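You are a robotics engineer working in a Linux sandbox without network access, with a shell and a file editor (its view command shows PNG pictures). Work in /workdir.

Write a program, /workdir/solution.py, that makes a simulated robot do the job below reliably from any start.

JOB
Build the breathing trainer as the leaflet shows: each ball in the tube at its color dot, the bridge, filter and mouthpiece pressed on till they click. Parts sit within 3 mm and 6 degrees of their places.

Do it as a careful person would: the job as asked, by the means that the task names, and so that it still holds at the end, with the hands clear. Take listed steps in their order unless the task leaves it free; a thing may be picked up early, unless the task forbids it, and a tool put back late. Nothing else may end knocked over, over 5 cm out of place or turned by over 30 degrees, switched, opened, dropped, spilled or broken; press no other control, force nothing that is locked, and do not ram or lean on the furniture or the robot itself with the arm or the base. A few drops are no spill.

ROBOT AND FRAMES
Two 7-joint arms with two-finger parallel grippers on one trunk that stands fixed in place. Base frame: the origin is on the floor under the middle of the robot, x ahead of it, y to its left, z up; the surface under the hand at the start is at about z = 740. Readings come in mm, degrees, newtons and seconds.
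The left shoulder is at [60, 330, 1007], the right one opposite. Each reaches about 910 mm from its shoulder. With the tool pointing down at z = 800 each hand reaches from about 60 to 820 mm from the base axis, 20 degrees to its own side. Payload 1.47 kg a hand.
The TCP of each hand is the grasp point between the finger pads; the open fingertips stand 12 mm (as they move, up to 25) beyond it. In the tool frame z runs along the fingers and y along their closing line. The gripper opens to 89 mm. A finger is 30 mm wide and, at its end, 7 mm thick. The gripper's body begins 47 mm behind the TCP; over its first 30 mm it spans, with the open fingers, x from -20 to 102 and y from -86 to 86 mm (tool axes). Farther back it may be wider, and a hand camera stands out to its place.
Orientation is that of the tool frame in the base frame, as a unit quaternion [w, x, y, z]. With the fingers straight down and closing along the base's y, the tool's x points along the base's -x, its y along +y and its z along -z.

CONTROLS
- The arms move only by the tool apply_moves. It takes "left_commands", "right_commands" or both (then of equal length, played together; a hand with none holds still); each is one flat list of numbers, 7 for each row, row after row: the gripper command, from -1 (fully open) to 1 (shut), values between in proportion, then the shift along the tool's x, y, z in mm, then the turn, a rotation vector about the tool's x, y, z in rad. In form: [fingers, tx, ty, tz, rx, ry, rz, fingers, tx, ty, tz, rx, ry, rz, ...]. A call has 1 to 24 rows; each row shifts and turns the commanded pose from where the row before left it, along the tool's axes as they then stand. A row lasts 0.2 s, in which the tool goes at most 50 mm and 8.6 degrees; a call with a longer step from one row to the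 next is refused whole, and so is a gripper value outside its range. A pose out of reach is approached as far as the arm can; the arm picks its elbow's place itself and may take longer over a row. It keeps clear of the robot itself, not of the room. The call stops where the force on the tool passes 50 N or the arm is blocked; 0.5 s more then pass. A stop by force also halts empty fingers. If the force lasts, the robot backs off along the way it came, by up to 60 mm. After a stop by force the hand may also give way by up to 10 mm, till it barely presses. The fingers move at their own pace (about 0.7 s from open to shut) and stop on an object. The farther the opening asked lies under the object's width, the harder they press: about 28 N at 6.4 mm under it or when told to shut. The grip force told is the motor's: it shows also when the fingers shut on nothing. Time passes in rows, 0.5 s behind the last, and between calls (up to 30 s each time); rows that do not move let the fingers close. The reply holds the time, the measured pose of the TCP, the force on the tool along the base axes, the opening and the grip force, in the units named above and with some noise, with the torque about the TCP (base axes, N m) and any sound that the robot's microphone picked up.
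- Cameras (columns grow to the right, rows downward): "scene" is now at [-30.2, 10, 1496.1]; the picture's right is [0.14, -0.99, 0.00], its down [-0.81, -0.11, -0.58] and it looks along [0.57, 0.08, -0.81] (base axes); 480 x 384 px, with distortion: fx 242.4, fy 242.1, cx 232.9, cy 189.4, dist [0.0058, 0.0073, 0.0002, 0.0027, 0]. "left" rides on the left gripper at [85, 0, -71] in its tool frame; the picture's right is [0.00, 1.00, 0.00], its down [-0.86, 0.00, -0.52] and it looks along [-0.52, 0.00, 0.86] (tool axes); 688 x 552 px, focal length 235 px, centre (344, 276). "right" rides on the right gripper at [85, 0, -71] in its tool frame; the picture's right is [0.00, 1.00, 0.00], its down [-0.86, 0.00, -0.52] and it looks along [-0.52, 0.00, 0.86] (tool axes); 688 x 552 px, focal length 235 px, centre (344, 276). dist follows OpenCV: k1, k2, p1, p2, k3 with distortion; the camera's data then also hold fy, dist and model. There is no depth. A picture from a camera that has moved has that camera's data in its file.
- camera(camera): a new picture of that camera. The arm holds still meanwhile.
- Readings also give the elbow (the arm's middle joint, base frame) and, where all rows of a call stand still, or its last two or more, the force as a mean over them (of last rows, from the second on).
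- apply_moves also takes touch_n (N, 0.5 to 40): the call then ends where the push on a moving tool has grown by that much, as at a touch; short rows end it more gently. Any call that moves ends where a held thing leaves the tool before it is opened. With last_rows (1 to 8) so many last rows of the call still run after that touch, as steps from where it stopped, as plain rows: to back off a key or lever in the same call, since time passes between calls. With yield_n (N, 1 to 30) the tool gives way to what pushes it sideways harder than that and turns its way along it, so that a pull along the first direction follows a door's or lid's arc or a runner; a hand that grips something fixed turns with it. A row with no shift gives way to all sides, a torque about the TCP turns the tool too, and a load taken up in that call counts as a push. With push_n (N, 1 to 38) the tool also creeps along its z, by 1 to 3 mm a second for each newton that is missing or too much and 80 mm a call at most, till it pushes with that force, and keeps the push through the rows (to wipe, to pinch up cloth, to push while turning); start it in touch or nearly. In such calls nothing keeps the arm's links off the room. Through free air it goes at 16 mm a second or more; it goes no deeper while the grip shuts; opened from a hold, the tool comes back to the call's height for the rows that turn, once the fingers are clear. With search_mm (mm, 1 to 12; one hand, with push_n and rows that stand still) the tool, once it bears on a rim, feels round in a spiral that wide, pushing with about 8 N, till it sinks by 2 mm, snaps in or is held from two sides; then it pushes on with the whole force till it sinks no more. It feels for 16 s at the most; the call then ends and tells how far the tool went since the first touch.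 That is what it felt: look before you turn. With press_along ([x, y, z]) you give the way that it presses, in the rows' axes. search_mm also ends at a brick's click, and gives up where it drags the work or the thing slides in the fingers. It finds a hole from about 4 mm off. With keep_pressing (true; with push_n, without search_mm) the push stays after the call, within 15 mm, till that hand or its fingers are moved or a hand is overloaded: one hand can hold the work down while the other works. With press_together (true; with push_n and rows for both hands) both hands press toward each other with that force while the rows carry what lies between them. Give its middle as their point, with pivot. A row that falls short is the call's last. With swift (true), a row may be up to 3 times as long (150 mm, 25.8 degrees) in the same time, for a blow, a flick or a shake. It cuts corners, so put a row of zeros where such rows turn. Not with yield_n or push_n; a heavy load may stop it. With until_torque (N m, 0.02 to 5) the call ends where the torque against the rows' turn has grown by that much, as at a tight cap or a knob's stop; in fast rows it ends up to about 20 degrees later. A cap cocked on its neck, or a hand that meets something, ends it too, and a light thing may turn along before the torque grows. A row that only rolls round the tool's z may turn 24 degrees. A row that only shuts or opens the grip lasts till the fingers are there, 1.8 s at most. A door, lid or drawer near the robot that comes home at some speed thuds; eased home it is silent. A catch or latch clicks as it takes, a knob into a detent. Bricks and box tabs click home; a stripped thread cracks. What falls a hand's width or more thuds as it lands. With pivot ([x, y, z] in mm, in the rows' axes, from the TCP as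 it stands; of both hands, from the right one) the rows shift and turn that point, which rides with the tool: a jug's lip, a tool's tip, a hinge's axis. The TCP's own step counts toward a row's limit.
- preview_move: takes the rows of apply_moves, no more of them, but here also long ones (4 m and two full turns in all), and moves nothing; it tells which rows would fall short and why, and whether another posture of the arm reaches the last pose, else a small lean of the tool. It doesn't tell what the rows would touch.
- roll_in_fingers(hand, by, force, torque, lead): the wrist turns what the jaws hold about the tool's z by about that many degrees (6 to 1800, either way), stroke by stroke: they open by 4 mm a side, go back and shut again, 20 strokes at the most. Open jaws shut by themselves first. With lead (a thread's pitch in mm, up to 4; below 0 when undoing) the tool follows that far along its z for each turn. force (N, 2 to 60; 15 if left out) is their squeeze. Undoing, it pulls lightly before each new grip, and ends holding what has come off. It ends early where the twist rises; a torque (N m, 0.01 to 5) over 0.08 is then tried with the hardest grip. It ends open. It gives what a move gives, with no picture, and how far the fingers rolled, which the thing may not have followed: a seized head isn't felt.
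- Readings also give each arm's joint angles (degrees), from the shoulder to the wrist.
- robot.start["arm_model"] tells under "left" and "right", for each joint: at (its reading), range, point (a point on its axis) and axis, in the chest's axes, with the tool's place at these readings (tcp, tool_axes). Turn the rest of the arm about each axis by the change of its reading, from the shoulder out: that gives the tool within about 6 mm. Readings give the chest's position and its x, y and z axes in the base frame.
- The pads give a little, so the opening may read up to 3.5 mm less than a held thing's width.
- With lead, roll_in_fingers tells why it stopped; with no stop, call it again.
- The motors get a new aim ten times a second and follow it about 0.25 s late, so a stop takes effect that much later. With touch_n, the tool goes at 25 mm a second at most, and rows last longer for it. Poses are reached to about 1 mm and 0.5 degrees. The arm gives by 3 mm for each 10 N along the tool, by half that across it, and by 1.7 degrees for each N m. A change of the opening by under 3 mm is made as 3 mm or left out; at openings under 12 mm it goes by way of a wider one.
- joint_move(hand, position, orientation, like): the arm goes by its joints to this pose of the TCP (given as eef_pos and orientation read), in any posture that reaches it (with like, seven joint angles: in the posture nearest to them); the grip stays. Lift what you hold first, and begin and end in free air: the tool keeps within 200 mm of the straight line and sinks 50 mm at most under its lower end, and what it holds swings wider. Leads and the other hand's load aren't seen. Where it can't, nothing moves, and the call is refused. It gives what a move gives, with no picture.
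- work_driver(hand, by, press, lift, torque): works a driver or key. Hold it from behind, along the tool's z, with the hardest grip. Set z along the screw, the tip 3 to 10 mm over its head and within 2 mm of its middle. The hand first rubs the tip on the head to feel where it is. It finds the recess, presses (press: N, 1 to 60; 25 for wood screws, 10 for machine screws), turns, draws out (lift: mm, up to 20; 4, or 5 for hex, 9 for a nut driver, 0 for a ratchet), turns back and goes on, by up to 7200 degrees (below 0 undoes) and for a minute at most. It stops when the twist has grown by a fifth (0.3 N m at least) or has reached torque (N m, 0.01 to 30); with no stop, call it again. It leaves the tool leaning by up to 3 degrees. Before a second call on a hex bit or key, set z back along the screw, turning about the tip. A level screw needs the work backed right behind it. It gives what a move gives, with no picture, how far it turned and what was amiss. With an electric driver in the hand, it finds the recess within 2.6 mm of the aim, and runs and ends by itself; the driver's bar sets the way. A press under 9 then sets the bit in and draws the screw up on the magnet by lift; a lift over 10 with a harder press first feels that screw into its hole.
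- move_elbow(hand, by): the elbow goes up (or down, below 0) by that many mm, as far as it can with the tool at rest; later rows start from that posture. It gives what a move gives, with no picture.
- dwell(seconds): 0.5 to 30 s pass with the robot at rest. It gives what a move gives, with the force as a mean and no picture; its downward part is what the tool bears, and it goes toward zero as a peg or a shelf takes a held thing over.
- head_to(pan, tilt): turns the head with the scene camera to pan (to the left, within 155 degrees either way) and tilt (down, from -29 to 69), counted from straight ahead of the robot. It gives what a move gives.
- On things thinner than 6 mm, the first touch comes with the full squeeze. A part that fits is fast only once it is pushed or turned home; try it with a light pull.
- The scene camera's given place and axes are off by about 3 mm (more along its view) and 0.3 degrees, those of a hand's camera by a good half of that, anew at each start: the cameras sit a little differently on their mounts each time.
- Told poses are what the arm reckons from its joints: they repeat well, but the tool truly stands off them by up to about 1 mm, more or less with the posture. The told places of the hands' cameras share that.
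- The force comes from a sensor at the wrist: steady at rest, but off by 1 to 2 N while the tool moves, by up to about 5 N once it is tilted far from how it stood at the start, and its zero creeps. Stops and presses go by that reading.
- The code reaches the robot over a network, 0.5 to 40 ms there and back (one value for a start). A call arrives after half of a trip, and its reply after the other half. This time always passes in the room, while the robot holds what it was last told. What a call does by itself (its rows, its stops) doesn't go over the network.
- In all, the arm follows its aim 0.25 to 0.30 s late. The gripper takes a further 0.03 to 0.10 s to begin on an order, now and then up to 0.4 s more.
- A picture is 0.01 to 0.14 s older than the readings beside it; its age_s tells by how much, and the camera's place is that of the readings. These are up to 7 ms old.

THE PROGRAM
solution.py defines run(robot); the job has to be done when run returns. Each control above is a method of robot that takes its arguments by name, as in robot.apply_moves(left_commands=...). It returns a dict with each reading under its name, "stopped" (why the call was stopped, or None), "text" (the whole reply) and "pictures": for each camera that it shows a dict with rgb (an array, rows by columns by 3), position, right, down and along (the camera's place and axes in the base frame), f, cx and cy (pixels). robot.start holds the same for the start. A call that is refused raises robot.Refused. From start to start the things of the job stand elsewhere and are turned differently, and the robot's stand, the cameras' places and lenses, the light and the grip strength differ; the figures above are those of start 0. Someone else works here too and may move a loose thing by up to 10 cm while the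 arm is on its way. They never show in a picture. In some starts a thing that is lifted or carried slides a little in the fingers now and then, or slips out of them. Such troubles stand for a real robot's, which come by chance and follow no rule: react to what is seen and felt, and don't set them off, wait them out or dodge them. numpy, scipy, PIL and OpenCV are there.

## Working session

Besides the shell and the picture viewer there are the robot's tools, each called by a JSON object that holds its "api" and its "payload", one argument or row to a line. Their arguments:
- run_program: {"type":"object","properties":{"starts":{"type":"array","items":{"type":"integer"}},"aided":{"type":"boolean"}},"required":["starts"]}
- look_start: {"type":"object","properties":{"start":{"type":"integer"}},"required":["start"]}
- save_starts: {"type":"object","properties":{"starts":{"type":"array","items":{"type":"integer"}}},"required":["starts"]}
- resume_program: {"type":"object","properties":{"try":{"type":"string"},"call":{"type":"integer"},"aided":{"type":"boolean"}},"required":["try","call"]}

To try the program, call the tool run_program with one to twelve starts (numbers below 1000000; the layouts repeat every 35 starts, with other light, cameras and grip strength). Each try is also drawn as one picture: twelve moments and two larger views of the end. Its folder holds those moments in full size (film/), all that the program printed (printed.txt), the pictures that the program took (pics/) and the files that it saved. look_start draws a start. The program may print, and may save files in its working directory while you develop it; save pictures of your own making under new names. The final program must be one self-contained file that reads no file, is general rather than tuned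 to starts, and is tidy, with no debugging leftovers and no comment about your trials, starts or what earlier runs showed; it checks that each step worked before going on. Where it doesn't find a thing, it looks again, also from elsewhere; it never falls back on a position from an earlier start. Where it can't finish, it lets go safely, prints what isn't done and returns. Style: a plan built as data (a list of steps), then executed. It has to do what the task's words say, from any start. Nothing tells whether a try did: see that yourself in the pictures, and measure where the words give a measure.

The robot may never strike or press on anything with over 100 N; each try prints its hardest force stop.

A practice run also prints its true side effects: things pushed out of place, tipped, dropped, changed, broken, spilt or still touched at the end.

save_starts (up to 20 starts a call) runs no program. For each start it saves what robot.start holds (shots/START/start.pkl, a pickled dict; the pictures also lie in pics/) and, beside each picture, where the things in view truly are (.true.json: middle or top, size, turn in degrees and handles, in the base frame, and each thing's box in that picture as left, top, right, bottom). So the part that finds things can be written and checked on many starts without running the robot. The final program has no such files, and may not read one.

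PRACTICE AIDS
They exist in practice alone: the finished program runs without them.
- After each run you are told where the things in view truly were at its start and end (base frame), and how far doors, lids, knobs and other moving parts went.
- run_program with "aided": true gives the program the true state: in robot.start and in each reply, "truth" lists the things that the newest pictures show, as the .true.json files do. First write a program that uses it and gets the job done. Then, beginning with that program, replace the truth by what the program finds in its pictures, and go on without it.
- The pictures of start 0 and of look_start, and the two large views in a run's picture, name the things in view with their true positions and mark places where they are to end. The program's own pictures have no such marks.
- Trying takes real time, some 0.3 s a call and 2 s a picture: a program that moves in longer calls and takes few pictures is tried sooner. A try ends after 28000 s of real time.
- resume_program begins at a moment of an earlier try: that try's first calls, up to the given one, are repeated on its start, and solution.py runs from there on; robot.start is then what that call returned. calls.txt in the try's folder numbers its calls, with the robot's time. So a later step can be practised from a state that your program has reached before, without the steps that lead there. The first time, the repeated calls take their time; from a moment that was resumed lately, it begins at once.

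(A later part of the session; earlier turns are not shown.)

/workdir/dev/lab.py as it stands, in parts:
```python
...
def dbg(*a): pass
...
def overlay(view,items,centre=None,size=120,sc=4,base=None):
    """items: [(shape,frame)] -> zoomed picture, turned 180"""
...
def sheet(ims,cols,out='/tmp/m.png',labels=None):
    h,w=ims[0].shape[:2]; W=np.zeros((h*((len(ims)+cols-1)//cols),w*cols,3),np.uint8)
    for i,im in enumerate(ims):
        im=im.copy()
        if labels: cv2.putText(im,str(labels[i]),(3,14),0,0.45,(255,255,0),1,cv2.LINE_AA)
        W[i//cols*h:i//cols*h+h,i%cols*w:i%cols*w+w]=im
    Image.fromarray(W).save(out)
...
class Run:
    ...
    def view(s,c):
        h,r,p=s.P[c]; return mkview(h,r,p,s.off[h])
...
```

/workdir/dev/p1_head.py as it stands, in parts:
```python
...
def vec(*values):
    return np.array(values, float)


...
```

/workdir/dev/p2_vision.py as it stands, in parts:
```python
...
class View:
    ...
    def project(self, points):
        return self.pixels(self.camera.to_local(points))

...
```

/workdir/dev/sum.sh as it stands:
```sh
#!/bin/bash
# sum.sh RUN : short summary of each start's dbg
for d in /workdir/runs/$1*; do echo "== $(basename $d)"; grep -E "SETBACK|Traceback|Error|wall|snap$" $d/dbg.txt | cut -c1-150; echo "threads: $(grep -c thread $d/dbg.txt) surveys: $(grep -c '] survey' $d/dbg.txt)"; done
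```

{"api": "run_program", "payload": {
  "starts": [219,220,221,222,223,224,225,241]
}}

```text
start 219: the program ran to its end; ended at 466 s after 379 calls; force stops 0; side effects: none; picture: runs/023_start219/film.png
truly, at the start (base frame, mm): air tube middle [543.0, 196.0, 801.0], turned 63.0 degrees; float ball middle [314.0, -117.0, 760.0], turned 20.0 degrees; air tube middle [441.0, 329.0, 801.0], turned 154.0 degrees; float ball middle [374.0, 295.0, 760.0], turned -102.0 degrees; air tube middle [407.0, 226.0, 801.0], turned -180.0 degrees; float ball middle [331.0, -37.0, 760.0], turned 17.0 degrees; top bridge middle [329.0, 61.0, 759.0], turned 141.0 degrees; air filter middle [440.0, -61.0, 768.0], turned 93.0 degrees; hose mouthpiece middle [522.0, -186.0, 753.0], turned -173.0 degrees; trainer base middle [458.0, 120.0, 809.0], turned -90.0 degrees; trainer kit board middle [440.0, 120.0, 750.0], turned -90.0 degrees; day cup middle [510.0, -274.0, 755.0], turned -90.0 degrees; day cup middle [580.0, -253.0, 755.0], turned -90.0 degrees
truly, at the end (base frame, mm): air tube middle [479.0, 141.0, 817.0], turned 93.0 degrees; float ball middle [479.0, 141.0, 776.0], turned 111.0 degrees; air tube middle [481.0, 72.0, 817.0], turned 156.0 degrees; float ball middle [480.0, 107.0, 776.0], turned 168.0 degrees; air tube middle [480.0, 106.0, 817.0], turned -166.0 degrees; float ball middle [481.0, 72.0, 776.0], turned 47.0 degrees; top bridge middle [480.0, 123.0, 873.0], turned 90.0 degrees; air filter middle [435.0, 173.0, 785.0], turned 155.0 degrees; hose mouthpiece middle [435.0, 174.0, 834.0], turned 92.0 degrees; day cup middle [510.0, -347.0, 755.0], turned -90.0 degrees; day cup middle [510.0, -420.0, 755.0], turned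 -90.0 degrees; day cup middle [510.0, -274.0, 755.0], turned -90.0 degrees; day cup middle [580.0, -325.0, 755.0], turned -90.0 degrees; day cup middle [580.0, -397.0, 755.0], turned -90.0 degrees; trainer base middle [460.0, 123.0, 809.0], turned -89.0 degrees; day cup middle [580.0, -253.0, 755.0], turned -90.0 degrees

start 220: the program ran to its end; ended at 447 s after 347 calls; force stops 0; side effects: none; picture: runs/023_start220/film.png
truly, at the start (base frame, mm): air tube middle [513.0, 98.0, 801.0], turned 77.0 degrees; float ball middle [407.0, -191.0, 760.0], turned -179.0 degrees; air tube middle [470.0, 190.0, 801.0], turned -90.0 degrees; float ball middle [335.0, 201.0, 760.0], turned -176.0 degrees; air tube middle [430.0, 80.0, 801.0], turned -134.0 degrees; float ball middle [322.0, -128.0, 760.0], turned 116.0 degrees; top bridge middle [346.0, 63.0, 759.0], turned 91.0 degrees; air filter middle [455.0, -170.0, 768.0], turned -90.0 degrees; hose mouthpiece middle [572.0, -167.0, 761.0], turned 90.0 degrees; trainer base middle [458.0, -30.0, 809.0], turned -90.0 degrees; trainer kit board middle [440.0, -30.0, 750.0], turned -90.0 degrees
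truly, at the end (base frame, mm): air tube middle [480.0, -47.0, 817.0], turned 92.0 degrees; air tube middle [480.0, -81.0, 817.0], turned -75.0 degrees; float ball middle [481.0, -47.0, 776.0], turned 78.0 degrees; air tube middle [480.0, -14.0, 817.0], turned -105.0 degrees; float ball middle [480.0, -81.0, 776.0], turned 175.0 degrees; top bridge middle [480.0, -31.0, 873.0], turned 90.0 degrees; air filter middle [436.0, 21.0, 785.0], turned -90.0 degrees; hose mouthpiece middle [436.0, 22.0, 833.0], turned -92.0 degrees; day cup middle [510.0, -424.0, 755.0], turned -90.0 degrees; day cup middle [510.0, -497.0, 755.0], turned -90.0 degrees; day cup middle [580.0, -403.0, 755.0], turned -90.0 degrees; day cup middle [580.0, -475.0, 755.0], turned -90.0 degrees; day cup middle [510.0, -570.0, 755.0], turned -90.0 degrees; day cup middle [580.0, -547.0, 755.0], turned -90.0 degrees; timer battery middle [660.0, -417.0, 769.0], turned -90.0 degrees; timer battery middle [660.0, -463.0, 769.0], turned -90.0 degrees

start 221: the program ran to its end; ended at 497 s after 395 calls; force stops 0; side effects: none; picture: runs/023_start221/film.png
truly, at the start (base frame, mm): air tube middle [550.0, 170.0, 801.0], turned -90.0 degrees; float ball middle [497.0, -254.0, 751.0], turned -107.0 degrees; air tube middle [507.0, 219.0, 801.0], turned 163.0 degrees; float ball middle [341.0, 214.0, 751.0], turned 140.0 degrees; air tube middle [459.0, 151.0, 801.0], turned -12.0 degrees; float ball middle [443.0, -98.0, 760.0], turned -40.0 degrees; top bridge middle [405.0, 40.0, 759.0], turned -90.0 degrees; air filter middle [491.0, -158.0, 768.0], turned 151.0 degrees; hose mouthpiece middle [671.0, -193.0, 753.0], turned -14.0 degrees; trainer base middle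 [508.0, 20.0, 809.0], turned -90.0 degrees; trainer kit board middle [490.0, 20.0, 750.0], turned -90.0 degrees
truly, at the end (base frame, mm): air tube middle [531.0, 3.0, 817.0], turned -91.0 degrees; float ball middle [532.0, 38.0, 776.0], turned -14.0 degrees; air tube middle [531.0, -31.0, 817.0], turned 165.0 degrees; float ball middle [530.0, 3.0, 776.0], turned 141.0 degrees; air tube middle [531.0, 38.0, 817.0], turned 18.0 degrees; float ball middle [532.0, -29.0, 776.0], turned 64.0 degrees; top bridge middle [531.0, 20.0, 873.0], turned -89.0 degrees; air filter middle [487.0, 71.0, 785.0], turned 16.0 degrees; hose mouthpiece middle [487.0, 71.0, 834.0], turned -90.0 degrees; day cup middle [560.0, -374.0, 755.0], turned -90.0 degrees; day cup middle [560.0, -447.0, 755.0], turned -90.0 degrees; day cup middle [560.0, -520.0, 755.0], turned -90.0 degrees; day cup middle [630.0, -353.0, 755.0], turned -90.0 degrees; day cup middle [630.0, -425.0, 755.0], turned -90.0 degrees; day cup middle [630.0, -497.0, 755.0], turned -90.0 degrees
filter on the port: the filter is not where it was

start 222: the program ran to its end; ended at 481 s after 378 calls; force stops 0; side effects: none; picture: runs/023_start222/film.png
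truly, at the start (base frame, mm): air tube middle [454.0, 136.0, 801.0], turned 56.0 degrees; float ball middle [402.0, -226.0, 760.0], turned 98.0 degrees; air tube middle [420.0, 240.0, 801.0], turned -90.0 degrees; float ball middle [320.0, 220.0, 760.0], turned -90.0 degrees; air tube middle [400.0, 168.0, 801.0], turned 78.0 degrees; float ball middle [275.0, -101.0, 760.0], turned 6.0 degrees; top bridge middle [297.0, 79.0, 759.0], turned 119.0 degrees; air filter middle [403.0, -162.0, 768.0], turned 170.0 degrees; hose mouthpiece middle [488.0, -197.0, 762.0], turned 124.0 degrees; trainer base middle [408.0, 20.0, 809.0], turned -90.0 degrees; trainer kit board middle [390.0, 20.0, 750.0], turned -90.0 degrees; day cup middle [530.0, -353.0, 755.0], turned -90.0 degrees; day cup middle [460.0, -374.0, 755.0], turned -90.0 degrees; timer battery middle [610.0, -367.0, 769.0], turned -90.0 degrees; day cup middle [530.0, -425.0, 755.0], turned -90.0 degrees; battery block middle [610.0, -390.0, 749.0], turned -90.0 degrees
truly, at the end (base frame, mm): air tube middle [431.0, 36.0, 817.0], turned 42.0 degrees; air tube middle [430.0, -32.0, 817.0], turned -93.0 degrees; air tube middle [431.0, 2.0, 817.0], turned 77.0 degrees; top bridge middle [431.0, 19.0, 873.0], turned 90.0 degrees; air filter middle [387.0, 70.0, 785.0], turned -146.0 degrees; hose mouthpiece middle [388.0, 72.0, 833.0], turned -90.0 degrees; day cup middle [460.0, -374.0, 755.0], turned -90.0 degrees; day cup middle [460.0, -447.0, 755.0], turned -90.0 degrees; day cup middle [530.0, -353.0, 755.0], turned -90.0 degrees; day cup middle [530.0, -425.0, 755.0], turned -90.0 degrees; day cup middle [460.0, -520.0, 755.0], turned -90.0 degrees; day cup middle [530.0, -497.0, 755.0], turned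 -90.0 degrees; timer battery middle [610.0, -367.0, 769.0], turned -90.0 degrees; timer battery middle [610.0, -413.0, 769.0], turned -90.0 degrees; battery block middle [610.0, -390.0, 749.0], turned -90.0 degrees; day cup middle [603.0, -500.0, 755.0], turned -90.0 degrees
bridge on the tubes: the bridge is not where it was

start 223: the program ran to its end; ended at 437 s after 340 calls; force stops 0; side effects: none; picture: runs/023_start223/film.png
truly, at the start (base frame, mm): air tube middle [587.0, 203.0, 801.0], turned 141.0 degrees; float ball middle [341.0, -86.0, 751.0], turned 29.0 degrees; air tube middle [520.0, 290.0, 801.0], turned -90.0 degrees; float ball middle [473.0, 299.0, 760.0], turned 14.0 degrees; air tube middle [500.0, 244.0, 801.0], turned 16.0 degrees; float ball middle [357.0, 30.0, 760.0], turned -35.0 degrees; top bridge middle [414.0, 157.0, 759.0], turned -73.0 degrees; air filter middle [505.0, -70.0, 768.0], turned -90.0 degrees; hose mouthpiece middle [561.0, -92.0, 762.0], turned -166.0 degrees; trainer base middle [508.0, 70.0, 809.0], turned -90.0 degrees; trainer kit board middle [490.0, 70.0, 750.0], turned -90.0 degrees; day cup middle [560.0, -324.0, 755.0], turned -90.0 degrees
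truly, at the end (base frame, mm): air tube middle [529.0, 86.0, 817.0], turned 156.0 degrees; air tube middle [529.0, 18.0, 817.0], turned -90.0 degrees; air tube middle [529.0, 52.0, 817.0], turned 16.0 degrees; top bridge middle [529.0, 69.0, 873.0], turned -90.0 degrees; air filter middle [485.0, 120.0, 785.0], turned -90.0 degrees; hose mouthpiece middle [485.0, 122.0, 833.0], turned 92.0 degrees; day cup middle [560.0, -324.0, 755.0], turned -90.0 degrees; day cup middle [560.0, -397.0, 755.0], turned -90.0 degrees; day cup middle [560.0, -470.0, 755.0], turned -90.0 degrees; day cup middle [630.0, -375.0, 755.0], turned -90.0 degrees; day cup middle [630.0, -303.0, 755.0], turned -90.0 degrees; day cup middle [630.0, -447.0, 755.0], turned -90.0 degrees; trainer base middle [509.0, 69.0, 809.0], turned -90.0 degrees; trainer kit board middle [490.0, 70.0, 750.0], turned -90.0 degrees

start 224: the program ran to its end; ended at 448 s after 362 calls; force stops 0; side effects: none; picture: runs/023_start224/film.png
truly, at the start (base frame, mm): air tube middle [483.0, 134.0, 801.0], turned 149.0 degrees; float ball middle [326.0, -218.0, 760.0], turned 127.0 degrees; air tube middle [419.0, 206.0, 801.0], turned -179.0 degrees; float ball middle [281.0, 242.0, 760.0], turned 36.0 degrees; air tube middle [350.0, 155.0, 801.0], turned -162.0 degrees; float ball middle [261.0, -111.0, 760.0], turned -45.0 degrees; top bridge middle [315.0, 12.0, 759.0], turned -72.0 degrees; air filter middle [385.0, -132.0, 768.0], turned 140.0 degrees; hose mouthpiece middle [475.0, -219.0, 761.0], turned 153.0 degrees; trainer base middle [408.0, 20.0, 809.0], turned -90.0 degrees; trainer kit board middle [390.0, 20.0, 750.0], turned -90.0 degrees; breathing trainer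 leaflet middle [736.0, 48.0, 873.0], turned -103.0 degrees; day cup middle [460.0, -374.0, 755.0], turned -90.0 degrees; day cup middle [530.0, -353.0, 755.0], turned -90.0 degrees
truly, at the end (base frame, mm): air tube middle [430.0, 37.0, 817.0], turned 178.0 degrees; float ball middle [431.0, 38.0, 776.0], turned -158.0 degrees; air tube middle [430.0, -30.0, 817.0], turned -165.0 degrees; float ball middle [430.0, 4.0, 776.0], turned -84.0 degrees; air tube middle [430.0, 4.0, 817.0], turned -134.0 degrees; float ball middle [430.0, -30.0, 776.0], turned -55.0 degrees; top bridge middle [430.0, 20.0, 873.0], turned -90.0 degrees; air filter middle [386.0, 71.0, 785.0], turned 154.0 degrees; hose mouthpiece middle [386.0, 72.0, 833.0], turned 90.0 degrees; day cup middle [460.0, -374.0, 755.0], turned -90.0 degrees; day cup middle [460.0, -447.0, 755.0], turned -90.0 degrees; day cup middle [530.0, -353.0, 755.0], turned -90.0 degrees; day cup middle [530.0, -425.0, 755.0], turned -90.0 degrees; day cup middle [460.0, -520.0, 755.0], turned -90.0 degrees; day cup middle [530.0, -497.0, 755.0], turned -90.0 degrees; timer battery middle [610.0, -367.0, 769.0], turned -90.0 degrees

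start 225: the program ran to its end; ended at 487 s after 392 calls; force stops 0; side effects: none; picture: runs/023_start225/film.png
truly, at the start (base frame, mm): air tube middle [510.0, 183.0, 801.0], turned -104.0 degrees; float ball middle [308.0, -147.0, 760.0], turned -129.0 degrees; air tube middle [451.0, 307.0, 801.0], turned -51.0 degrees; float ball middle [327.0, 255.0, 760.0], turned 31.0 degrees; air tube middle [387.0, 204.0, 801.0], turned 117.0 degrees; float ball middle [349.0, -111.0, 760.0], turned -2.0 degrees; top bridge middle [355.0, 90.0, 759.0], turned -90.0 degrees; air filter middle [443.0, -103.0, 768.0], turned 6.0 degrees; hose mouthpiece middle [515.0, -231.0, 753.0], turned -58.0 degrees; trainer base middle [458.0, 70.0, 809.0], turned -90.0 degrees; trainer kit board middle [440.0, 70.0, 750.0], turned -90.0 degrees
truly, at the end (base frame, mm): air tube middle [477.0, 88.0, 817.0], turned -76.0 degrees; float ball middle [478.0, 87.0, 776.0], turned -24.0 degrees; air tube middle [477.0, 20.0, 817.0], turned -52.0 degrees; float ball middle [477.0, 54.0, 776.0], turned -14.0 degrees; air tube middle [477.0, 54.0, 817.0], turned 132.0 degrees; float ball middle [477.0, 21.0, 776.0], turned 28.0 degrees; top bridge middle [477.0, 71.0, 873.0], turned -90.0 degrees; air filter middle [433.0, 122.0, 785.0], turned 47.0 degrees; hose mouthpiece middle [433.0, 122.0, 834.0], turned -90.0 degrees; day cup middle [510.0, -324.0, 755.0], turned -90.0 degrees; day cup middle [510.0, -397.0, 755.0], turned -90.0 degrees; day cup middle [510.0, -470.0, 755.0], turned -90.0 degrees; day cup middle [580.0, -375.0, 755.0], turned -90.0 degrees; day cup middle [580.0, -303.0, 755.0], turned -90.0 degrees; day cup middle [580.0, -447.0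, 755.0], turned -90.0 degrees; timer battery middle [660.0, -363.0, 769.0], turned -90.0 degrees
bridge on the tubes: the left arm stopped in row 6 (left hand): the held thing left the tool; the commanded pose is now the measured one

start 241: the program ran to its end; ended at 704 s after 546 calls; force stops 0; side effects: none; picture: runs/023_start241/film.png
truly, at the start (base frame, mm): air tube middle [593.0, 168.0, 754.0], turned -90.0 degrees; float ball middle [286.0, -223.0, 760.0], turned 2.0 degrees; air tube middle [420.0, 240.0, 801.0], turned -90.0 degrees; float ball middle [293.0, 206.0, 760.0], turned 32.0 degrees; air tube middle [375.0, 170.0, 801.0], turned -90.0 degrees; float ball middle [266.0, -85.0, 760.0], turned -148.0 degrees; top bridge middle [310.0, 16.0, 759.0], turned -87.0 degrees; air filter middle [402.0, -164.0, 768.0], turned -177.0 degrees; hose mouthpiece middle [497.0, -233.0, 762.0], turned 15.0 degrees; trainer base middle [408.0, 20.0, 809.0], turned -90.0 degrees; trainer kit board middle [390.0, 20.0, 750.0], turned -90.0 degrees; breathing trainer leaflet middle [733.0, -80.0, 873.0], turned -101.0 degrees; day cup middle [530.0, -353.0, 755.0], turned -90.0 degrees; day cup middle [460.0, -374.0, 755.0], turned -90.0 degrees; timer battery middle [610.0, -367.0, 769.0], turned -90.0 degrees; battery block middle [610.0, -390.0, 749.0], turned -90.0 degrees
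truly, at the end (base frame, mm): air tube middle [429.0, 38.0, 817.0], turned -47.0 degrees; float ball middle [430.0, 39.0, 776.0], turned 134.0 degrees; air tube middle [430.0, -29.0, 817.0], turned -91.0 degrees; float ball middle [430.0, 5.0, 776.0], turned -2.0 degrees; air tube middle [430.0, 4.0, 818.0], turned -60.0 degrees; float ball middle [430.0, -28.0, 776.0], turned -65.0 degrees; top bridge middle [430.0, 21.0, 873.0], turned -90.0 degrees; air filter middle [385.0, 72.0, 785.0], turned -105.0 degrees; hose mouthpiece middle [385.0, 73.0, 833.0], turned 89.0 degrees; day cup middle [460.0, -374.0, 755.0], turned -90.0 degrees; day cup middle [460.0, -447.0, 755.0], turned -90.0 degrees; day cup middle [530.0, -353.0, 755.0], turned -90.0 degrees; day cup middle [530.0, -425.0, 755.0], turned -90.0 degrees; day cup middle [460.0, -520.0, 755.0], turned -90.0 degrees; day cup middle [530.0, -497.0, 755.0], turned -90.0 degrees; timer battery middle [610.0, -367.0, 769.0], turned -90.0 degrees
standing parts up: the right arm stopped in row 14 (right hand): the held thing left the tool; the commanded pose is now the measured one
mouthpiece on the filter: the mouthpiece is not where it was
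mouthpiece on the filter: the right arm stopped in row 5 (right hand): the held thing left the tool; the commanded pose is now the measured one
```

```bash
cd /workdir; ls runs/023_start241 | head -20; ls runs/023_start241/pics | tail -5; ls runs/023_start241/film; dev/sum.sh 023 | cut -c1-130; grep -h "edges\|SLID" runs/023_*/dbg.txt | cut -c1-170
```

```text
calls.txt
dbg.txt
film
film.png
fits.pkl
pics
printed.txt
rec.pkl
solution.py
557_right.png
579_right.json
579_right.png
592_right.json
592_right.png
00_0s.png
01_21s.png
02_74s.png
03_97s.png
04_122s.png
05_174s.png
06_220s.png
07_308s.png
08_383s.png
09_472s.png
10_648s.png
11_704s.png
== 023_start219
[257] push 4.21 [-0.6 -3.4 20.5] heard: snap
[325] push 4.9 [-1.7 -4.5 20.7] heard: snap
[369] push 4.15 [-0.1 -0.2 21. ] heard: snap
[379] wall 678.18 cpu 38.66
threads: 11 surveys: 1
== 023_start220
[252] push 4.39 [-3.8  4.8 18.3] heard: snap
[297] push 5.26 [-3.4 -4.4 24.9] heard: snap
[337] push 4.49 [-2.4 -0.6 17.1] heard: snap
[347] wall 615.13 cpu 37.96
threads: 6 surveys: 1
== 023_start221
[275] push 3.71 [-3.7  3.7 27. ] heard: snap
[290] SETBACK the filter is not where it was
[344] push 4.69 [-2.5 -4.4 20.4] heard: snap
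[385] push 4.55 [-1.2 -1.1 14.8] heard: snap
[395] wall 705.81 cpu 42.73
threads: 7 surveys: 2
== 023_start222
[237] SETBACK the bridge is not where it was
[286] push 4.32 [-3.6  3.6 20.2] heard: snap
[325] push 4.8 [-2.5 -5.6 26.7] heard: snap
[368] push 3.84 [ 0.1  0.6 21. ] heard: snap
[378] wall 656.33 cpu 40.97
threads: 6 surveys: 2
== 023_start223
[249] push 4.28 [-4.6  3.3 28.6] heard: snap
[287] push 5.29 [-3.2 -3.5 17. ] heard: snap
[330] push 3.73 [-2.  -0.2 20.1] heard: snap
[340] wall 595.18 cpu 38.12
threads: 6 surveys: 1
== 023_start224
[270] push 4.13 [-3.2 -4.4 24.8] heard: snap
[313] push 4.67 [-3.3 -5.4 24.2] heard: snap
[352] push 4.3 [-1.8 -1.8 19.1] heard: snap
[362] wall 650.7 cpu 39.6
threads: 8 surveys: 1
== 023_start225
[257] SETBACK the left arm stopped in row 6 (left hand): the held thing left the tool; the commanded pose is now the measured one
[305] push 4.5 [-4.6  3.4 23.5] heard: snap
[343] push 5.5 [-3.1 -5.2 18.5] heard: snap
[382] push 4.49 [-1.2 -1.6 14.2] heard: snap
[392] wall 685.5 cpu 40.25
threads: 10 surveys: 2
== 023_start241
[70] SETBACK the right arm stopped in row 14 (right hand): the held thing left the tool; the commanded pose is now the measured on
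[347] push 6.18 [-1.9 -3.1 28.4] heard: snap
[388] push 5.68 [-3.2 -4.4 19.1] heard: snap
[401] SETBACK the mouthpiece is not where it was
[441] SETBACK the right arm stopped in row 5 (right hand): the held thing left the tool; the commanded pose is now the measured on
[523] push 4.47 [-0.9 -1.1 12.9] heard: snap
[546] wall 935.98 cpu 73.12
threads: 6 surveys: 4
[377]    edges [-0.32 -0.85 -0.03] 2.45 0.45
[345]    edges [ 0.42 -0.08  0.05] -2.09 0.43
[393]    edges [ 0.08  0.13 -0.3 ] -1.63 0.47
[376]    edges [ 0.38 -1.36 -1.24] -1.07 0.44
[338]    edges [-0.13 -0.98 -0.89] 1.21 0.42
[360]    edges [ 0.45 -0.89 -0.66] -0.38 0.46
[390]    edges [-0.64 -0.89 -0.24] 3.43 0.47
[531]    edges [ 0.35 -0.03  0.61] 4.36 0.46
[544]    edges [-0.62  0.29  0.76] -0.19 0.38
```

```bash
cd /workdir && cat dev/lab.py dev/show.py dev/raw.py; cat dev/p1_head.py dev/p2_vision.py dev/p4_ground.py
```

```text
# offline bench: loads the solution parts into one namespace
import sys,glob,os
sys.path.insert(0,'/workdir/dev')
from data import *
def dbg(*a): pass
for _f in sorted(glob.glob('/workdir/dev/p[0-9]_*.py')): exec(compile(open(_f).read(),_f,'exec'))
np.set_printoptions(suppress=True,linewidth=200,precision=2)
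CAM_AXES=np.array([[0,1,0],[-0.856,0,-0.517],[-0.517,0,0.856]]).T
def overlay(view,items,centre=None,size=120,sc=4,base=None):
    """items: [(shape,frame)] -> zoomed picture, turned 180"""
    if centre is None:
        uv=items[0][0].placed(view,items[0][1].origin[None],items[0][1].axes[None])[0][0]; centre=(uv.min(0)+uv.max(0))/2
    c=np.round(centre).astype(int); o=c-size//2
    src=view.rgb if base is None else base
    src=src*(0.6+0.4*view.clear[...,None])
    im=cv2.warpAffine(np.clip(src,0,255).astype(np.uint8),np.array([[sc,0,-o[0]*sc],[0,sc,-o[1]*sc]],float),(int(size*sc),int(size*sc)),flags=cv2.INTER_CUBIC)
    for sh,fr in items:
        uv,run,shown=[a[0] for a in sh.placed(view,fr.origin[None],fr.axes[None])]
        for p,s,cue,w in zip(uv,shown,sh.cues,sh.weight):
            if s>0.5: cv2.circle(im,tuple(np.round((p-o)*sc*16).astype(int).tolist()),20,(255,0,255) if cue in('edge','line') else (0,255,0) if w>0 else (255,80,0),-1,cv2.LINE_AA,4)
    return np.ascontiguousarray(im[::-1,::-1])
def sheet(ims,cols,out='/tmp/m.png',labels=None):
    h,w=ims[0].shape[:2]; W=np.zeros((h*((len(ims)+cols-1)//cols),w*cols,3),np.uint8)
    for i,im in enumerate(ims):
        im=im.copy()
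        if labels: cv2.putText(im,str(labels[i]),(3,14),0,0.45,(255,255,0),1,cv2.LINE_AA)
        W[i//cols*h:i//cols*h+h,i%cols*w:i%cols*w+w]=im
    Image.fromarray(W).save(out)
I0=Frame(np.zeros(3),np.eye(3))
def toolview(p):
    q=dict(p); q['right'],q['down'],q['along']=CAMERA_MOUNT.axes.T
    return View(q,CAMERA_MOUNT.origin)
def gauge(pics): return -fit(FINGERS,[toolview(p) for p in pics],I0,[2,2,2,0,0,0]).frame.origin
def mkview(h,r,p,off):
    cam=np.array([p['right'],p['down'],p['along']]).T
    tool=Frame(np.array(r[h+'_eef_pos']),cam@CAMERA_MOUNT.axes.T)
    v=View(p,tool.to_world(CAMERA_MOUNT.origin+off)); v.tool=tool; v.hand=h; v.width=r[h+'_width']
    for b in hand_blocks(round(r[h+'_width']))[0]: v.hide(tool.to_world(b))
    return v
import pickle
def views5(s,h):
    b,L=pickle.load(open(f'/workdir/runs/005_start{s}/log.pkl','rb')); L=[x for x in L if x[0]==h]
    off=gauge([p for _,_,p in L[:4]]); return Frame(vec(b[0],b[1],749),np.eye(3)),[mkview(*x,off) for x in L]
def views8(s):
    log,P=load(f'/workdir/runs/008_start{s}'); out={}
    for h in ('left','right'):
        L=[x[1:] for x in P if x[1]==h]; off=gauge([p for _,_,p in L[:2]]); out[h]=[mkview(*x,off) for x in L]; out[h+'off']=off
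    out['scene']=View(P[0][3],P[0][3]['position']); return out
S8=(36,38,40,44,46,59,62,64,66,68)
THINGS={t.name:t for t in (BOARD,LEAFLET,BASE,TUBE,BRIDGE,FILTER,MOUTHPIECE,*BALLS.values())}
class Run:
    def __init__(s,key):
        s.dir=glob.glob(f'/workdir/runs/{key}*')[0]; s.log,P=load(s.dir); s.P={c:(h,r,p) for c,h,r,p in P}; s.off={}
        for l in open(s.dir+'/dbg.txt'):
            w=l.replace('[',' ').replace(']',' ').split()
            if len(w)>2 and w[1]=='lens': s.off[w[2]]=vec(*map(float,w[3:6]))
        f=s.dir+'/fits.pkl'; s.fits=pickle.load(open(f,'rb')) if os.path.exists(f) else []
    def view(s,c):
        h,r,p=s.P[c]; return mkview(h,r,p,s.off[h])
    def tool(s,c):
        h,r,p=s.P[c]; return s.view(c).tool
# show.py cols size scale run:call[:name] ...   overlays the last single-view fits made at that call
from lab import *
cols=int(sys.argv[1]); size=int(sys.argv[2]); sc=float(sys.argv[3]); RR={}; ims=[]
for a in sys.argv[4:]:
    w=a.split(':'); R=RR.setdefault(w[0],None) or Run(w[0]); RR[w[0]]=R; c=int(w[1]); v=R.view(c)
    F={}
    for call,name,n,cam,g,f,s in R.fits:
        if call==c and n<=2 and name and (len(w)<3 or any(x in name for x in w[2].split(','))):
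            if name not in F or (name!='base' and s>F[name][1]+0.07): F[name]=(Frame(*f),s)
    items=[(THINGS[n].rest_at(f).shape,f) for n,(f,s) in F.items()]
    uv=np.vstack([sh.placed(v,f.origin[None],f.axes[None])[0][0] for sh,f in items]) if items else np.array([[344,276.]])
    ims.append(overlay(v,items,centre=((uv.min(0)+uv.max(0))/2).clip(size/2,np.array([688,552])-size/2),size=size,sc=sc))
sheet(ims,cols,labels=sys.argv[4:])
# raw.py run cols scale crop(x0,y0,x1,y1 in upright picture or -) calls...
from lab import *
d=glob.glob(f'/workdir/runs/{sys.argv[1]}*')[0]; cols=int(sys.argv[2]); sc=float(sys.argv[3]); crop=sys.argv[4]
log,P=load(d); P={c:p for c,h,r,p in P}; ims=[]
for c in map(int,sys.argv[5:]):
    im=P[c]['rgb']; im=im if 'dist' in P[c] else im[::-1,::-1]
    if crop!='-': x0,y0,x1,y1=map(int,crop.split(',')); im=im[y0:y1,x0:x1]
    ims.append(cv2.resize(np.ascontiguousarray(im),None,fx=sc,fy=sc,interpolation=cv2.INTER_CUBIC if sc>1 else cv2.INTER_AREA))
sheet(ims,cols,labels=sys.argv[5:])
"""Build the breathing trainer: tubes, balls, bridge, filter, mouthpiece.

Lengths are in mm, angles in degrees, forces in newtons, places in the base frame.
"""
import math
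from collections import Counter, namedtuple
from contextlib import suppress
from dataclasses import dataclass
from functools import lru_cache, partial
from itertools import permutations, product

import cv2
import numpy as np
from scipy.spatial import cKDTree
from scipy.spatial.transform import Rotation

UP = np.array([0.0, 0.0, 1.0])


class Setback(Exception):
    """A step went wrong in a way that a fresh look and another try may mend."""


# ------------------------------------------------------------------ geometry

def vec(*values):
    return np.array(values, float)


def unit(v):
    return v / np.linalg.norm(v, axis=-1, keepdims=True)


def wrap(angle, period=360.0):
    return (angle + period / 2) % period - period / 2


def bearing(v):
    return math.degrees(math.atan2(v[1], v[0]))


def turn(yaw, pitch=0.0):
    """The rotation that pitches about y and then yaws about z."""
    return Rotation.from_euler('yz', [pitch, yaw], degrees=True).as_matrix()


def upper_hull(xs, ys):
    """The indices of the points on which a string drawn over them all would rest."""
    kept = []
    for i, (x, y) in enumerate(zip(xs, ys)):
        while len(kept) > 1 and ys[kept[-1]] < np.interp(xs[kept[-1]], (xs[kept[-2]], x), (ys[kept[-2]], y)) + 0.1:
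            kept.pop()
        kept.append(i)
    return kept


class Frame(namedtuple('Frame', 'origin axes')):
    """Where a thing is. A part's origin is the middle of its foot, its z leads to its top."""

    def to_world(self, points):
        return np.asarray(points, float) @ self.axes.T + self.origin

    def to_local(self, points):
        return (np.asarray(points, float) - self.origin) @ self.axes

    def times(self, other):
        return Frame(self.to_world(other.origin), self.axes @ other.axes)

    def inverse(self):
        return Frame(-self.origin @ self.axes, self.axes.T)

    @property
    def yaw(self):
        return bearing(self.axes[:, 1]) - 90

    @property
    def lean(self):
        return math.degrees(math.acos(np.clip(self.axes[2, 2], -1, 1)))


class Pose(namedtuple('Pose', 'point yaw tilt')):
    """A tool pose with a level closing line. The camera looks toward yaw, and a
    positive tilt swings the fingers that way, too, which lowers the camera."""

    @property
    def frame(self):
        return Frame(self.point, turn(self.yaw, 180 - self.tilt))

    def shifted(self, by):
        return self._replace(point=self.point + by)

    def at_height(self, z):
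        return self._replace(point=vec(*self.point[:2], z))

    def resembles(self, other):
        return (np.linalg.norm(self.point - other.point) < 12 and abs(wrap(self.yaw - other.yaw, 180)) < 25
                and abs(abs(self.tilt) - abs(other.tilt)) < 8)

    def toward(self, other, share):
        return Pose(*(a + (b - a) * share for a, b in zip(self, other)))


def tilt_for(up):
    """The tool's tilt at which this direction of the tool frame points up."""
    return math.degrees(math.atan2(-up[0], -up[2]))


# ------------------------------------------------------------------ pictures

Colour = namedtuple('Colour', 'hue spread faint full strongest', defaults=(9,))
COLOURS = {
    'red': Colour(-151, 22, 0.35, 0.8),
    'yellow': Colour(156, 13, 0.35, 0.7),
    'green': Colour(90, 25, 0.2, 0.55),
    'blue': Colour(-16, 28, 0.12, 0.35),
    'teal': Colour(9, 15, 0.08, 0.24, 0.8),
}
SHARP, SOFT = 0.0, 1.8      # blur of the cues in pixels: for measuring, for searching


def ramp(value, low, high):
    return np.clip((value - low) / (high - low), 0, 1)


def blur(image, sigma):
    return cv2.GaussianBlur(image, (0, 0), sigma) if sigma else image


def slope(image, dx, dy):
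    return cv2.Sobel(image, -1, dx, dy, scale=1 / 8 if dx + dy == 1 else 1 / 4)


def without_cast(rgb):
    """The picture with its greys made grey."""
    rgb = rgb.astype(np.float32)
    top = rgb.max(2)
    greys = rgb[(top > 60) & (top < 250) & (rgb.min(2) > 0.6 * top)]
    if not len(greys):
        return rgb
    return rgb / np.median(greys / greys.mean(1, keepdims=True), axis=0)


class View:
    """A picture, the frame of its camera (x right, y down) and maps of cues drawn from it.

    A plain cue tells how well a pixel fits a colour. The cues 'edge' and 'line' have
    a direction, kept as the cosine and sine of twice the angle of their normal.
    """

    def __init__(self, picture, origin):
        self.camera = Frame(np.asarray(origin, float), np.array(
            [picture['right'], picture['down'], picture['along']], float).T)
        self.focal = vec(picture['f'], picture.get('fy', picture['f']))
        self.centre = vec(picture['cx'], picture['cy']) - 0.5
        rgb = picture['rgb']
        if 'dist' in picture:
            lens = np.diag([*self.focal, 1])
            lens[:2, 2] = self.centre
            rgb = cv2.undistort(rgb, lens, np.array(picture['dist'], float))
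        self.rgb = without_cast(rgb)
        self.clear = np.ones(rgb.shape[:2], np.float32)
        self.maps = {}

    def pixels(self, seen):
        """Pixels of points given in the camera's frame."""
        uv = seen[..., :2] / np.maximum(seen[..., 2:], 1) * self.focal + self.centre
        return np.clip(uv, -1e4, 1e4).astype(np.float32)

    def project(self, points):
        return self.pixels(self.camera.to_local(points))

    def hide(self, points, clear=0):
        """Leave out what lies behind the hull of these points, or take it in again."""
        hull = cv2.convexHull(self.project(points).round().astype(np.int32))
        cv2.fillConvexPoly(self.clear, hull, clear)
        cv2.polylines(self.clear, [hull], True, clear, 5)

    @staticmethod
    def sample(image, uv):
        flat = uv.reshape(-1, 2)
        rows = np.concatenate([flat, np.zeros((-len(flat) % 1024, 2), np.float32)])
        values = cv2.remap(image, rows.reshape(-1, 1024, 2), None, cv2.INTER_LINEAR)
        return values.reshape(len(rows), -1)[:len(flat)].reshape(uv.shape[:-1] + image.shape[2:])

    def cue(self, name, sigma=SHARP):
        if (name, sigma) not in self.maps:
            if sigma:
                image = blur(self.cue(name), sigma)
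                image = image * sigma if image.ndim == 3 else image
            elif name in COLOURS:
                image = self._colour(COLOURS[name])
            else:
                image = getattr(self, '_' + name)()
            self.maps[name, sigma] = image.astype(np.float32)
        return self.maps[name, sigma]

    def _chroma(self):
        red, green, blue = cv2.split(blur(self.rgb, 0.6))
        grey = (red + green + blue) / 3 + 8
        return np.dstack([(blue - red) / grey, 1.15 * (green - (red + blue) / 2) / grey])

    def _tint(self):
        return np.linalg.norm(self.cue('chroma'), axis=2)

    def _light(self):
        return np.log(self.rgb.mean(2) + 12)

    def _colour(self, colour):
        chroma = self.cue('chroma')
        off = wrap(np.degrees(np.arctan2(chroma[..., 1], chroma[..., 0])) - colour.hue)
        tint = self.cue('tint')
        strength = ramp(tint, colour.faint, colour.full) - ramp(tint, colour.strongest, colour.strongest + 0.2)
        return strength * np.exp(-(off / colour.spread) ** 4)

    def _warm(self):
        return self.cue('red') + self.cue('yellow') + self.cue('green')

    def _white(self):
        light = self.cue('light')
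        return ramp(light - blur(light, 14), -0.1, 0.2) * ramp(self.cue('tint'), 0.25, 0.15)

    def _black(self):
        return ramp(self.rgb.max(2), 110, 50)

    def _busy(self):
        """Where the picture shows anything but bare table or board."""
        light = blur(self.cue('light'), 1.0)
        detail = abs(light - blur(light, 2.0))
        rough = (detail > 0.008 + 3 * np.median(detail)).astype(np.uint8)
        rough = cv2.morphologyEx(rough, cv2.MORPH_CLOSE, cv2.getStructuringElement(cv2.MORPH_ELLIPSE, (13, 13)))
        return np.maximum(rough, self.cue('tint') > 0.25)

    def _edge(self):
        image = blur(self.rgb, 0.6)
        gx, gy = slope(image, 1, 0), slope(image, 0, 1)
        xx, yy, xy = (gx * gx).mean(2), (gy * gy).mean(2), (gx * gy).mean(2)
        return self._levelled(xx - yy, 2 * xy, xx + yy, 4.0 ** 2)

    def _line(self, width=1.0):
        image = blur(self.cue('light'), 0.7 * width)
        xx, yy, xy = slope(image, 2, 0), slope(image, 0, 2), slope(image, 1, 1)
        spread = np.hypot(xx - yy, 2 * xy) + 1e-6
        flank = np.hypot(slope(image, 1, 0), slope(image, 0, 1)) / width
        trough = np.clip(np.minimum(xx + yy, spread) - 0.5 * flank, 0, None)
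        return self._levelled((xx - yy) / spread * trough, 2 * xy / spread * trough, trough, 0.03 / width ** 2)

    def _band(self):
        return self._line(2.5)

    @staticmethod
    def _levelled(cosine, sine, strength, noise):
        """Scale a directed cue so that faint and strong marks count nearly alike."""
        level = blur(cv2.dilate(strength, np.ones((5, 5), np.uint8)), 1.5) + noise
        return np.dstack([cosine / level, sine / level])


# ------------------------------------------------------------------ shapes and their matching

Marks = namedtuple('Marks', 'cue weight points tangents faces radii')


def marks(cue, weight, points, tangents=0, faces=0, radii=0):
    """Points of a thing where a cue should show (or, with a weight below 0, should not).

    A point shows when one of its two faces looks at the camera. One with radii lies on
    an axis and is swung out to the outline of the oval with these radii round it.
    """
    points = np.array(points, float).reshape(-1, 3)
    n = len(points)
    return Marks(cue, np.full(n, weight / n), points, np.zeros((n, 3)) + tangents,
                 np.zeros((n, 2, 3)) + faces, np.zeros((n, 2)) + radii)


def rim_faces(out, show):
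    """The two faces by which a rim shows; out is the normal of its wall."""
    level = np.zeros_like(out)
    return np.stack({'always': (level, level),
                     'near': (out, out),
                     'far': (-out, -out),
                     'top': (out, level + UP),
                     'bottom': (out, level - UP),
                     'hole': (level + UP, level + UP),
                     'overhung': (out - 0.9 * UP, out - 0.9 * UP),
                     'recessed': (out + 0.7 * UP, out + 0.7 * UP)}[show], -2)


def ring(cue, weight, radius, z, show='always', at=(0, 0), count=20):
    """A circle or an oval round z."""
    angle = (np.arange(count) + 0.5) * 2 * np.pi / count
    out = np.stack([np.cos(angle), np.sin(angle), 0 * angle], 1)
    scale = np.append(np.zeros(2) + radius, 0)
    return marks(cue, weight, out * scale + (*at, z), np.cross(UP, out) * scale, rim_faces(out, show))


def flanks(cue, weight, radius, low, high, at=(0, 0), count=6):
    """The two outlines of a round or oval wall."""
    points = [(*at, z) for z in np.linspace(low, high, count) for _ in range(2)]
    return marks(cue, weight, points, UP, radii=np.tile([[1], [-1]], (count, 1)) * radius)


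def stroke(cue, weight, start, end, count=6, faces=0):
    return marks(cue, weight, np.linspace(start, end, count), vec(*end) - start, faces)


def outline(cue, weight, half, z, show='always', gap=14):
    """The four sides of a rectangle round z."""
    sides = []
    for out in np.array([(1, 0, 0), (0, 1, 0), (-1, 0, 0), (0, -1, 0)], float):
        middle, reach = out * (*half, 0) + z * UP, np.cross(UP, out) * (*half, 0) * 0.85
        count = max(4, round(2 * np.linalg.norm(reach) / gap))
        sides.append(stroke(cue, weight / 4, middle - reach, middle + reach, count, rim_faces(out, show)))
    return sides


class Shape:
    """All the marks of a thing. A spherical one turns its z to whichever camera sees it."""

    def __init__(self, *groups, spherical=False):
        self.groups, self.spherical = groups, spherical
        self.cues = np.concatenate([[g.cue] * len(g.points) for g in groups])
        self.weight, self.points, self.tangents, self.faces, self.radii = (
            np.concatenate(column).astype(np.float32) for column in list(zip(*groups))[1:])

    def drawing(self):
        """The shape without its colours, which do not show in the shade of the fingers."""
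        return Shape(*(g for g in self.groups if g.cue in ('edge', 'line', 'band')), spherical=self.spherical)

    def placed(self, view, origins, axes):
        """Pixels, directions and visibility of the marks, for each of many placings."""
        if self.spherical:
            z = unit(view.camera.origin - origins)
            x = unit(np.cross(view.camera.axes[:, 1], z))
            axes = np.stack([x, np.cross(z, x), z], -1)
        eye = np.einsum('ni,nij->nj', view.camera.origin - origins, axes).astype(np.float32)
        points = np.tile(self.points, (len(eye), 1, 1))
        shown = np.ones(points.shape[:2], bool)
        swung = self.radii[:, 0] != 0
        if swung.any():
            radii = self.radii[swung]
            toward = (eye[:, None, :2] - self.points[swung, :2]) / abs(radii)
            far = np.linalg.norm(toward, axis=-1, keepdims=True).clip(1, None)
            aside = toward[..., ::-1] * (-1, 1) * np.sign(radii) * np.sqrt(far ** 2 - 1)
            points[:, swung, :2] += (toward + aside) / far ** 2 * abs(radii)
            shown[:, swung] = far[..., 0] > 1.5
        facing = [eye @ f.T >= (f * self.points).sum(1) for f in self.faces.swapaxes(0, 1)]
        to_camera = (axes.swapaxes(1, 2) @ view.camera.axes).astype(np.float32)
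        seen = points @ to_camera + view.camera.to_local(origins).astype(np.float32)[:, None]
        along = self.tangents @ to_camera
        run = along[..., :2] * seen[..., 2:] - seen[..., :2] * along[..., 2:]
        uv = view.pixels(seen)
        return uv, run, (shown & (facing[0] | facing[1])) * view.sample(view.clear, uv)

    def evidence(self, view, origins, axes, sigma):
        """What speaks for each placing in one view, and the most that could; glimpses count less."""
        uv, run, shown = self.placed(view, origins, axes)
        answer = np.zeros(shown.shape, np.float32)
        for cue in set(self.cues):
            own = self.cues == cue
            value = view.sample(view.cue(cue, sigma), uv[:, own])
            if value.ndim == 3:
                x, y = run[:, own, 0], run[:, own, 1]
                value = (value[..., 0] * (y * y - x * x) - value[..., 1] * 2 * x * y) / (x * x + y * y + 1e-6)
            answer[:, own] = value
        most = shown @ self.weight.clip(0, None)
        return np.array([(answer * shown) @ self.weight, most]) * ramp(most, 0.1, 0.6)

    def score(self, views, origins, axes, sigma=SHARP):
        """How well the views show the thing at each placing: 0 not at all, 1 perfectly."""
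        return np.concatenate([
            self.verdict([self.evidence(view, origins[i:i + 4000], axes[i:i + 4000], sigma) for view in views])
            for i in range(0, len(origins), 4000)])

    def rate(self, views, frame):
        """The score of one placing, allowing for the views to disagree a little."""
        slack = np.array(list(product(np.linspace(-1.6, 1.6, 5), repeat=2)))
        axes = np.tile(frame.axes, (len(slack), 1, 1))
        tables = [self.evidence(view, frame.origin + slack @ view.camera.axes.T[:2], axes, SHARP) for view in views]
        return float(self.verdict([table[:, table[0].argmax()] for table in tables]))

    @staticmethod
    def verdict(evidence):
        got, most = np.sum(evidence, axis=0)
        return got / np.maximum(most + 0.05, 0.75 * min(len(evidence), 2))


Match = namedtuple('Match', 'frame score')


def fit(shape, views, guess, leeway, axes=np.eye(3), pivot=(0, 0, 0), trust=0.004, rough=True):
    """Improve a guess by sampling ever closer round the best placings.

    leeway holds how far the guess may be off: three shifts along the given axes and
    three turns about them, at the thing's point pivot. trust draws the fit to the guess.
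    """
    leeway = np.array(leeway, float)
    free = leeway > 0
    hub = guess.to_world(pivot)

    def placings(samples):
        steps = np.zeros((len(samples), 6))
        steps[:, free] = samples * leeway[free]
        turned = Rotation.from_rotvec(steps[:, 3:] @ axes.T, degrees=True).as_matrix() @ guess.axes
        return hub + steps[:, :3] @ axes.T - turned @ vec(*pivot), turned

    chance = np.random.default_rng(0)
    mean, spread = np.zeros(free.sum()), np.eye(free.sum())
    for sigma in [SOFT] * 4 * rough + [SHARP] * (4 + len(mean)):
        samples = chance.multivariate_normal(mean, spread, 50 * len(mean))
        samples[0] = mean
        merit = shape.score(views, *placings(samples), sigma) - trust * (samples ** 2).sum(1)
        best = samples[np.argsort(-merit)[:7 * len(mean)]]
        shares = np.linspace(1, 0.2, len(best))
        mean = np.average(best, axis=0, weights=shares)
        spread = 0.8 * np.cov(best.T, aweights=shares).reshape(spread.shape) + 0.2 * spread
    frame = Frame(*(each[0] for each in placings(mean[None])))
    return Match(frame, shape.rate(views, frame))


# ------------------------------------------------------------------ the table

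def lattice(centre, half, step, z):
    xs, ys = (np.arange(c - h, c + h, step) for c, h in zip(centre, half))
    return np.stack(np.meshgrid(xs, ys, [z], indexing='ij'), -1)[:, :, 0].astype(float)


class Ground:
    """The table round the board as a grid of cells: its height, and where it was seen bare."""

    CELL, HALF, AHEAD = 2.0, (290, 520), 80

    def __init__(self, board, leaflet):
        self.floor = lattice(board.origin + (self.AHEAD, 0, 0), self.HALF, self.CELL, TABLE_Z)
        self.on_board = (abs(board.to_local(self.floor)[..., :2]) <= BOARD_HALF).all(-1)
        self.floor[self.on_board, 2] = BOARD_Z
        self.fixed = self.floor[..., 2].astype(np.float32)
        if leaflet:
            depth, across = np.moveaxis(leaflet.to_local(self.floor)[..., :2], -1, 0)
            under = (depth > -2) & (depth < 200) & (abs(across) < LEAFLET_HALF + 4)
            rise = (depth + 5) / math.tan(math.radians(LEAFLET_LEAN))
            self.fixed[under] = TABLE_Z + rise[under].clip(0, 270)
        self.bare = np.zeros(self.fixed.shape, bool)

    def cells(self, points):
        index = np.rint((points[..., :2] - self.floor[0, 0, :2]) / self.CELL).astype(int)
        return tuple(np.moveaxis(index.clip(0, np.subtract(self.fixed.shape, 1)), -1, 0))

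    def disc(self, radius):
        size = 2 * round(radius / self.CELL) + 1
        return cv2.getStructuringElement(cv2.MORPH_ELLIPSE, (size, size))

    def grown(self, cells, radius):
        return cv2.dilate(cells.astype(np.uint8), self.disc(radius)) > 0

    def learn(self, view):
        uv = view.project(self.floor + 5 * UP)
        self.bare |= (view.sample(view.clear, uv) > 0.9) & (view.sample(view.cue('busy'), uv) < 0.3)

    def spots(self, step):
        """The places on the floor where something may be."""
        taken = self.grown(~self.bare, 4) & (self.fixed <= BOARD_Z)
        return self.floor[::step, ::step][taken[::step, ::step]]


class Terrain:
    """How high the known things stand on the ground, and how high unknown ones may."""

    PEG_HEIGHT, CUP_HEIGHT = 13, 36

    def __init__(self, ground, bodies, tallest_unseen, spared=None):
        self.ground, self.spreads = ground, {}
        known = ground.fixed.copy()
        for body in bodies:
            np.maximum.at(known, ground.cells(body), body[:, 2])
        unknown = ~ground.bare
        if spared is not None:
            own = np.zeros_like(unknown)
            own[ground.cells(spared)] = True
            unknown &= ~ground.grown(own, 5)
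        unknown = cv2.morphologyEx(unknown.astype(np.uint8), cv2.MORPH_OPEN, ground.disc(4))
        clutter = np.where(ground.on_board, self.PEG_HEIGHT, self.CUP_HEIGHT).clip(tallest_unseen, None)
        guess = ground.floor[..., 2] + unknown * clutter
        self.heights = {True: known, False: np.maximum(known, guess).astype(np.float32)}

    def depths(self, points, margin, known=False):
        """How deep each point is under the top of whatever stands within the margin of it."""
        if (margin, known) not in self.spreads:
            self.spreads[margin, known] = cv2.dilate(self.heights[known], self.ground.disc(margin))
        return self.spreads[margin, known][self.ground.cells(points)] - points[..., 2]

    def risk(self, points):
        """0 for points well clear of everything, over 100 for points in a known thing."""
        near = sum(weight * (self.depths(points, margin, True).max() > -1)
                   for margin, weight in ((0, 100), (2, 12), (4, 6), (8, 3), (14, 1)))
        return near + sum(weight * math.sqrt((self.depths(points, margin) > -1).sum())
                          for margin, weight in ((0, 1.5), (4, 0.5)))
```

```bash
cd /workdir && cat > dev/ends.py <<'E'
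# ends.py RUN : for each start, the view that confirmed the last ball, cropped round the base
from lab import *
import re
ims=[];labs=[]
for d in sorted(glob.glob(f'/workdir/runs/{sys.argv[1]}_*')):
    R=Run(os.path.basename(d)); L=open(d+'/dbg.txt').read().splitlines()
    base=None;c=None
    for l in L:
        m=re.match(r'\[(\d+)\] base \[(.*?)\]',l)
        if m: base=vec(*map(float,m[2].split()))
        m=re.match(r'\[(\d+)\] seated (\w+) ball',l)
        if m: c=int(m[1]);b=base
    v=R.view(c); uv=v.project(b+(5,-10,30))
    ims.append(overlay(v,[],centre=uv,size=160,sc=2)); labs.append(os.path.basename(d)[9:])
sheet(ims,4,labels=labs)
E
dev/py dev/ends.py 023; grep -B14 -A16 SETBACK runs/023_start241/dbg.txt | cut -c1-200 | grep -v "travel\|push"
```

```text
[42] down [-0.29 -0.47 -3.57] [ 0.  -0.5  0.7]
[44] eased [ 0.3 -0.5  0.6]
[47] grasp mouthpiece right cost 0.32 [ 463.43 -114.73  781.01] -60.0 35 40 [ 5.41  0.   18.2 ] refused 0
[54] hover mouthpiece [ 476.55 -114.6   762.9 ] -61.4 91.73 shift 12.12 score 0.45
[55] grasp mouthpiece right cost 0.33 [ 476.31 -114.15  781.07] -62.57 35 40 [ 5.41  0.   18.2 ] refused 0
[62] hover mouthpiece [ 477.14 -115.77  762.03] -59.58 92.79 shift 1.57 score 0.47
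[63] grasp mouthpiece right cost 0.31 [ 476.91 -115.31  780.31] -62.22 35 40 [ 5.41  0.   18.2 ] refused 0
[67] closed 23.6 [ 0.49 -0.09  0.59] [ 0.4 -0.4  0.1]
[69] spot True [ 468.69 -103.83  791.5 ] -90.0 -57.79 4.65
[70] SETBACK the right arm stopped in row 14 (right hand): the held thing left the tool; the commanded pose is now the measured one
[91] base [407.95  19.94 749.  ] 0.74 0.7
[91]   found red ball [ 286.16 -221.99  760.  ] 0.0 0.84
[91]   found yellow ball [291.31 205.33 760.  ] 0.0 0.87
[91]   found green ball [266.03 -83.72 760.  ] 0.0 0.77
[91]   found bridge [311.37  16.33 759.5 ] 0.0 0.66
[91]   found filter [ 402.63 -163.87  768.5 ] 0.0 0.62
[91]   found tube [418.35 239.65 801.5 ] 0.0 0.29
[91]   found tube [373.86 169.49 801.5 ] 0.0 0.25
[91]   found tube [591.97 167.07 753.04] 90.55 0.28
[91]   found mouthpiece [611.35 -32.34 753.43] 90.98 0.49
[91] survey [('red ball', [286.0, -222.0, 760.0], 0), ('yellow ball', [291.0, 205.0, 760.0], 0), ('green ball', [266.0, -84.0, 760.0], 0), ('bridge', [311.0, 16.0, 760.0], 0), ('filter', [403.0, -164.
--
[390] eased [ 0.5 -0.1  0.7]
[396] seated filter on the port [-1.19 -0.06  0.  ] 0.0 0.57
[397] grasp mouthpiece right cost 1.02 [ 468.93 -204.65  834.  ] -82.73 0 33 [ 0.  0. 13.] refused 0
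[401] hover mouthpiece [ 480.   -202.43  791.5 ] 1.97 0.0 shift 11.28 score 0.03
[401] SETBACK the mouthpiece is not where it was
[422] base [410.55  21.62 749.  ] -0.14 0.59
[422]   found mouthpiece [ 468.03 -259.96  756.84] 100.78 0.52
[422] survey [('mouthpiece', [468.0, -260.0, 757.0], 101)]
[423] grasp mouthpiece right cost 14.94 [ 472.19 -271.45  771.57] -70.1 -55 40 [-8.29  0.   15.32] refused 0
[432] hover mouthpiece [ 467.23 -260.87  757.42] -64.51 100.93 shift 1.35 score 0.45
[433] grasp mouthpiece right cost 11.32 [ 471.27 -272.41  772.14] -70.71 -55 40 [-8.29  0.   15.32] refused 0
[437] closed 24.0 [ 0.13 -0.19  0.56] [0.8 0.2 0.7]
[439] spot True [ 409.48 -124.36  791.5 ] -240.0 45.93 5.35
[441] SETBACK the right arm stopped in row 5 (right hand): the held thing left the tool; the commanded pose is now the measured one
[463] base [410.6   21.91 749.  ] -0.04 0.57
[463]   found mouthpiece [ 363.95 -139.43  765.58] 90.98 0.53
[463] survey [('mouthpiece', [364.0, -139.0, 766.0], 91)]
[464] grasp mouthpiece right cost 1.15 [ 354.07 -135.86  783.51] -19.88 35 40 [ 5.41  0.   18.2 ] refused 0
[473] hover mouthpiece [ 363.2  -138.95  763.7 ] -200.42 89.95 shift 2.08 score 0.49
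[474] grasp mouthpiece right cost 0.71 [ 353.35 -135.29  781.72] -20.41 35 40 [ 5.41  0.   18.2 ] refused 0
[478] closed 25.2 [-0.15  0.19  0.38] [ 0.2  0.2 -0.1]
```

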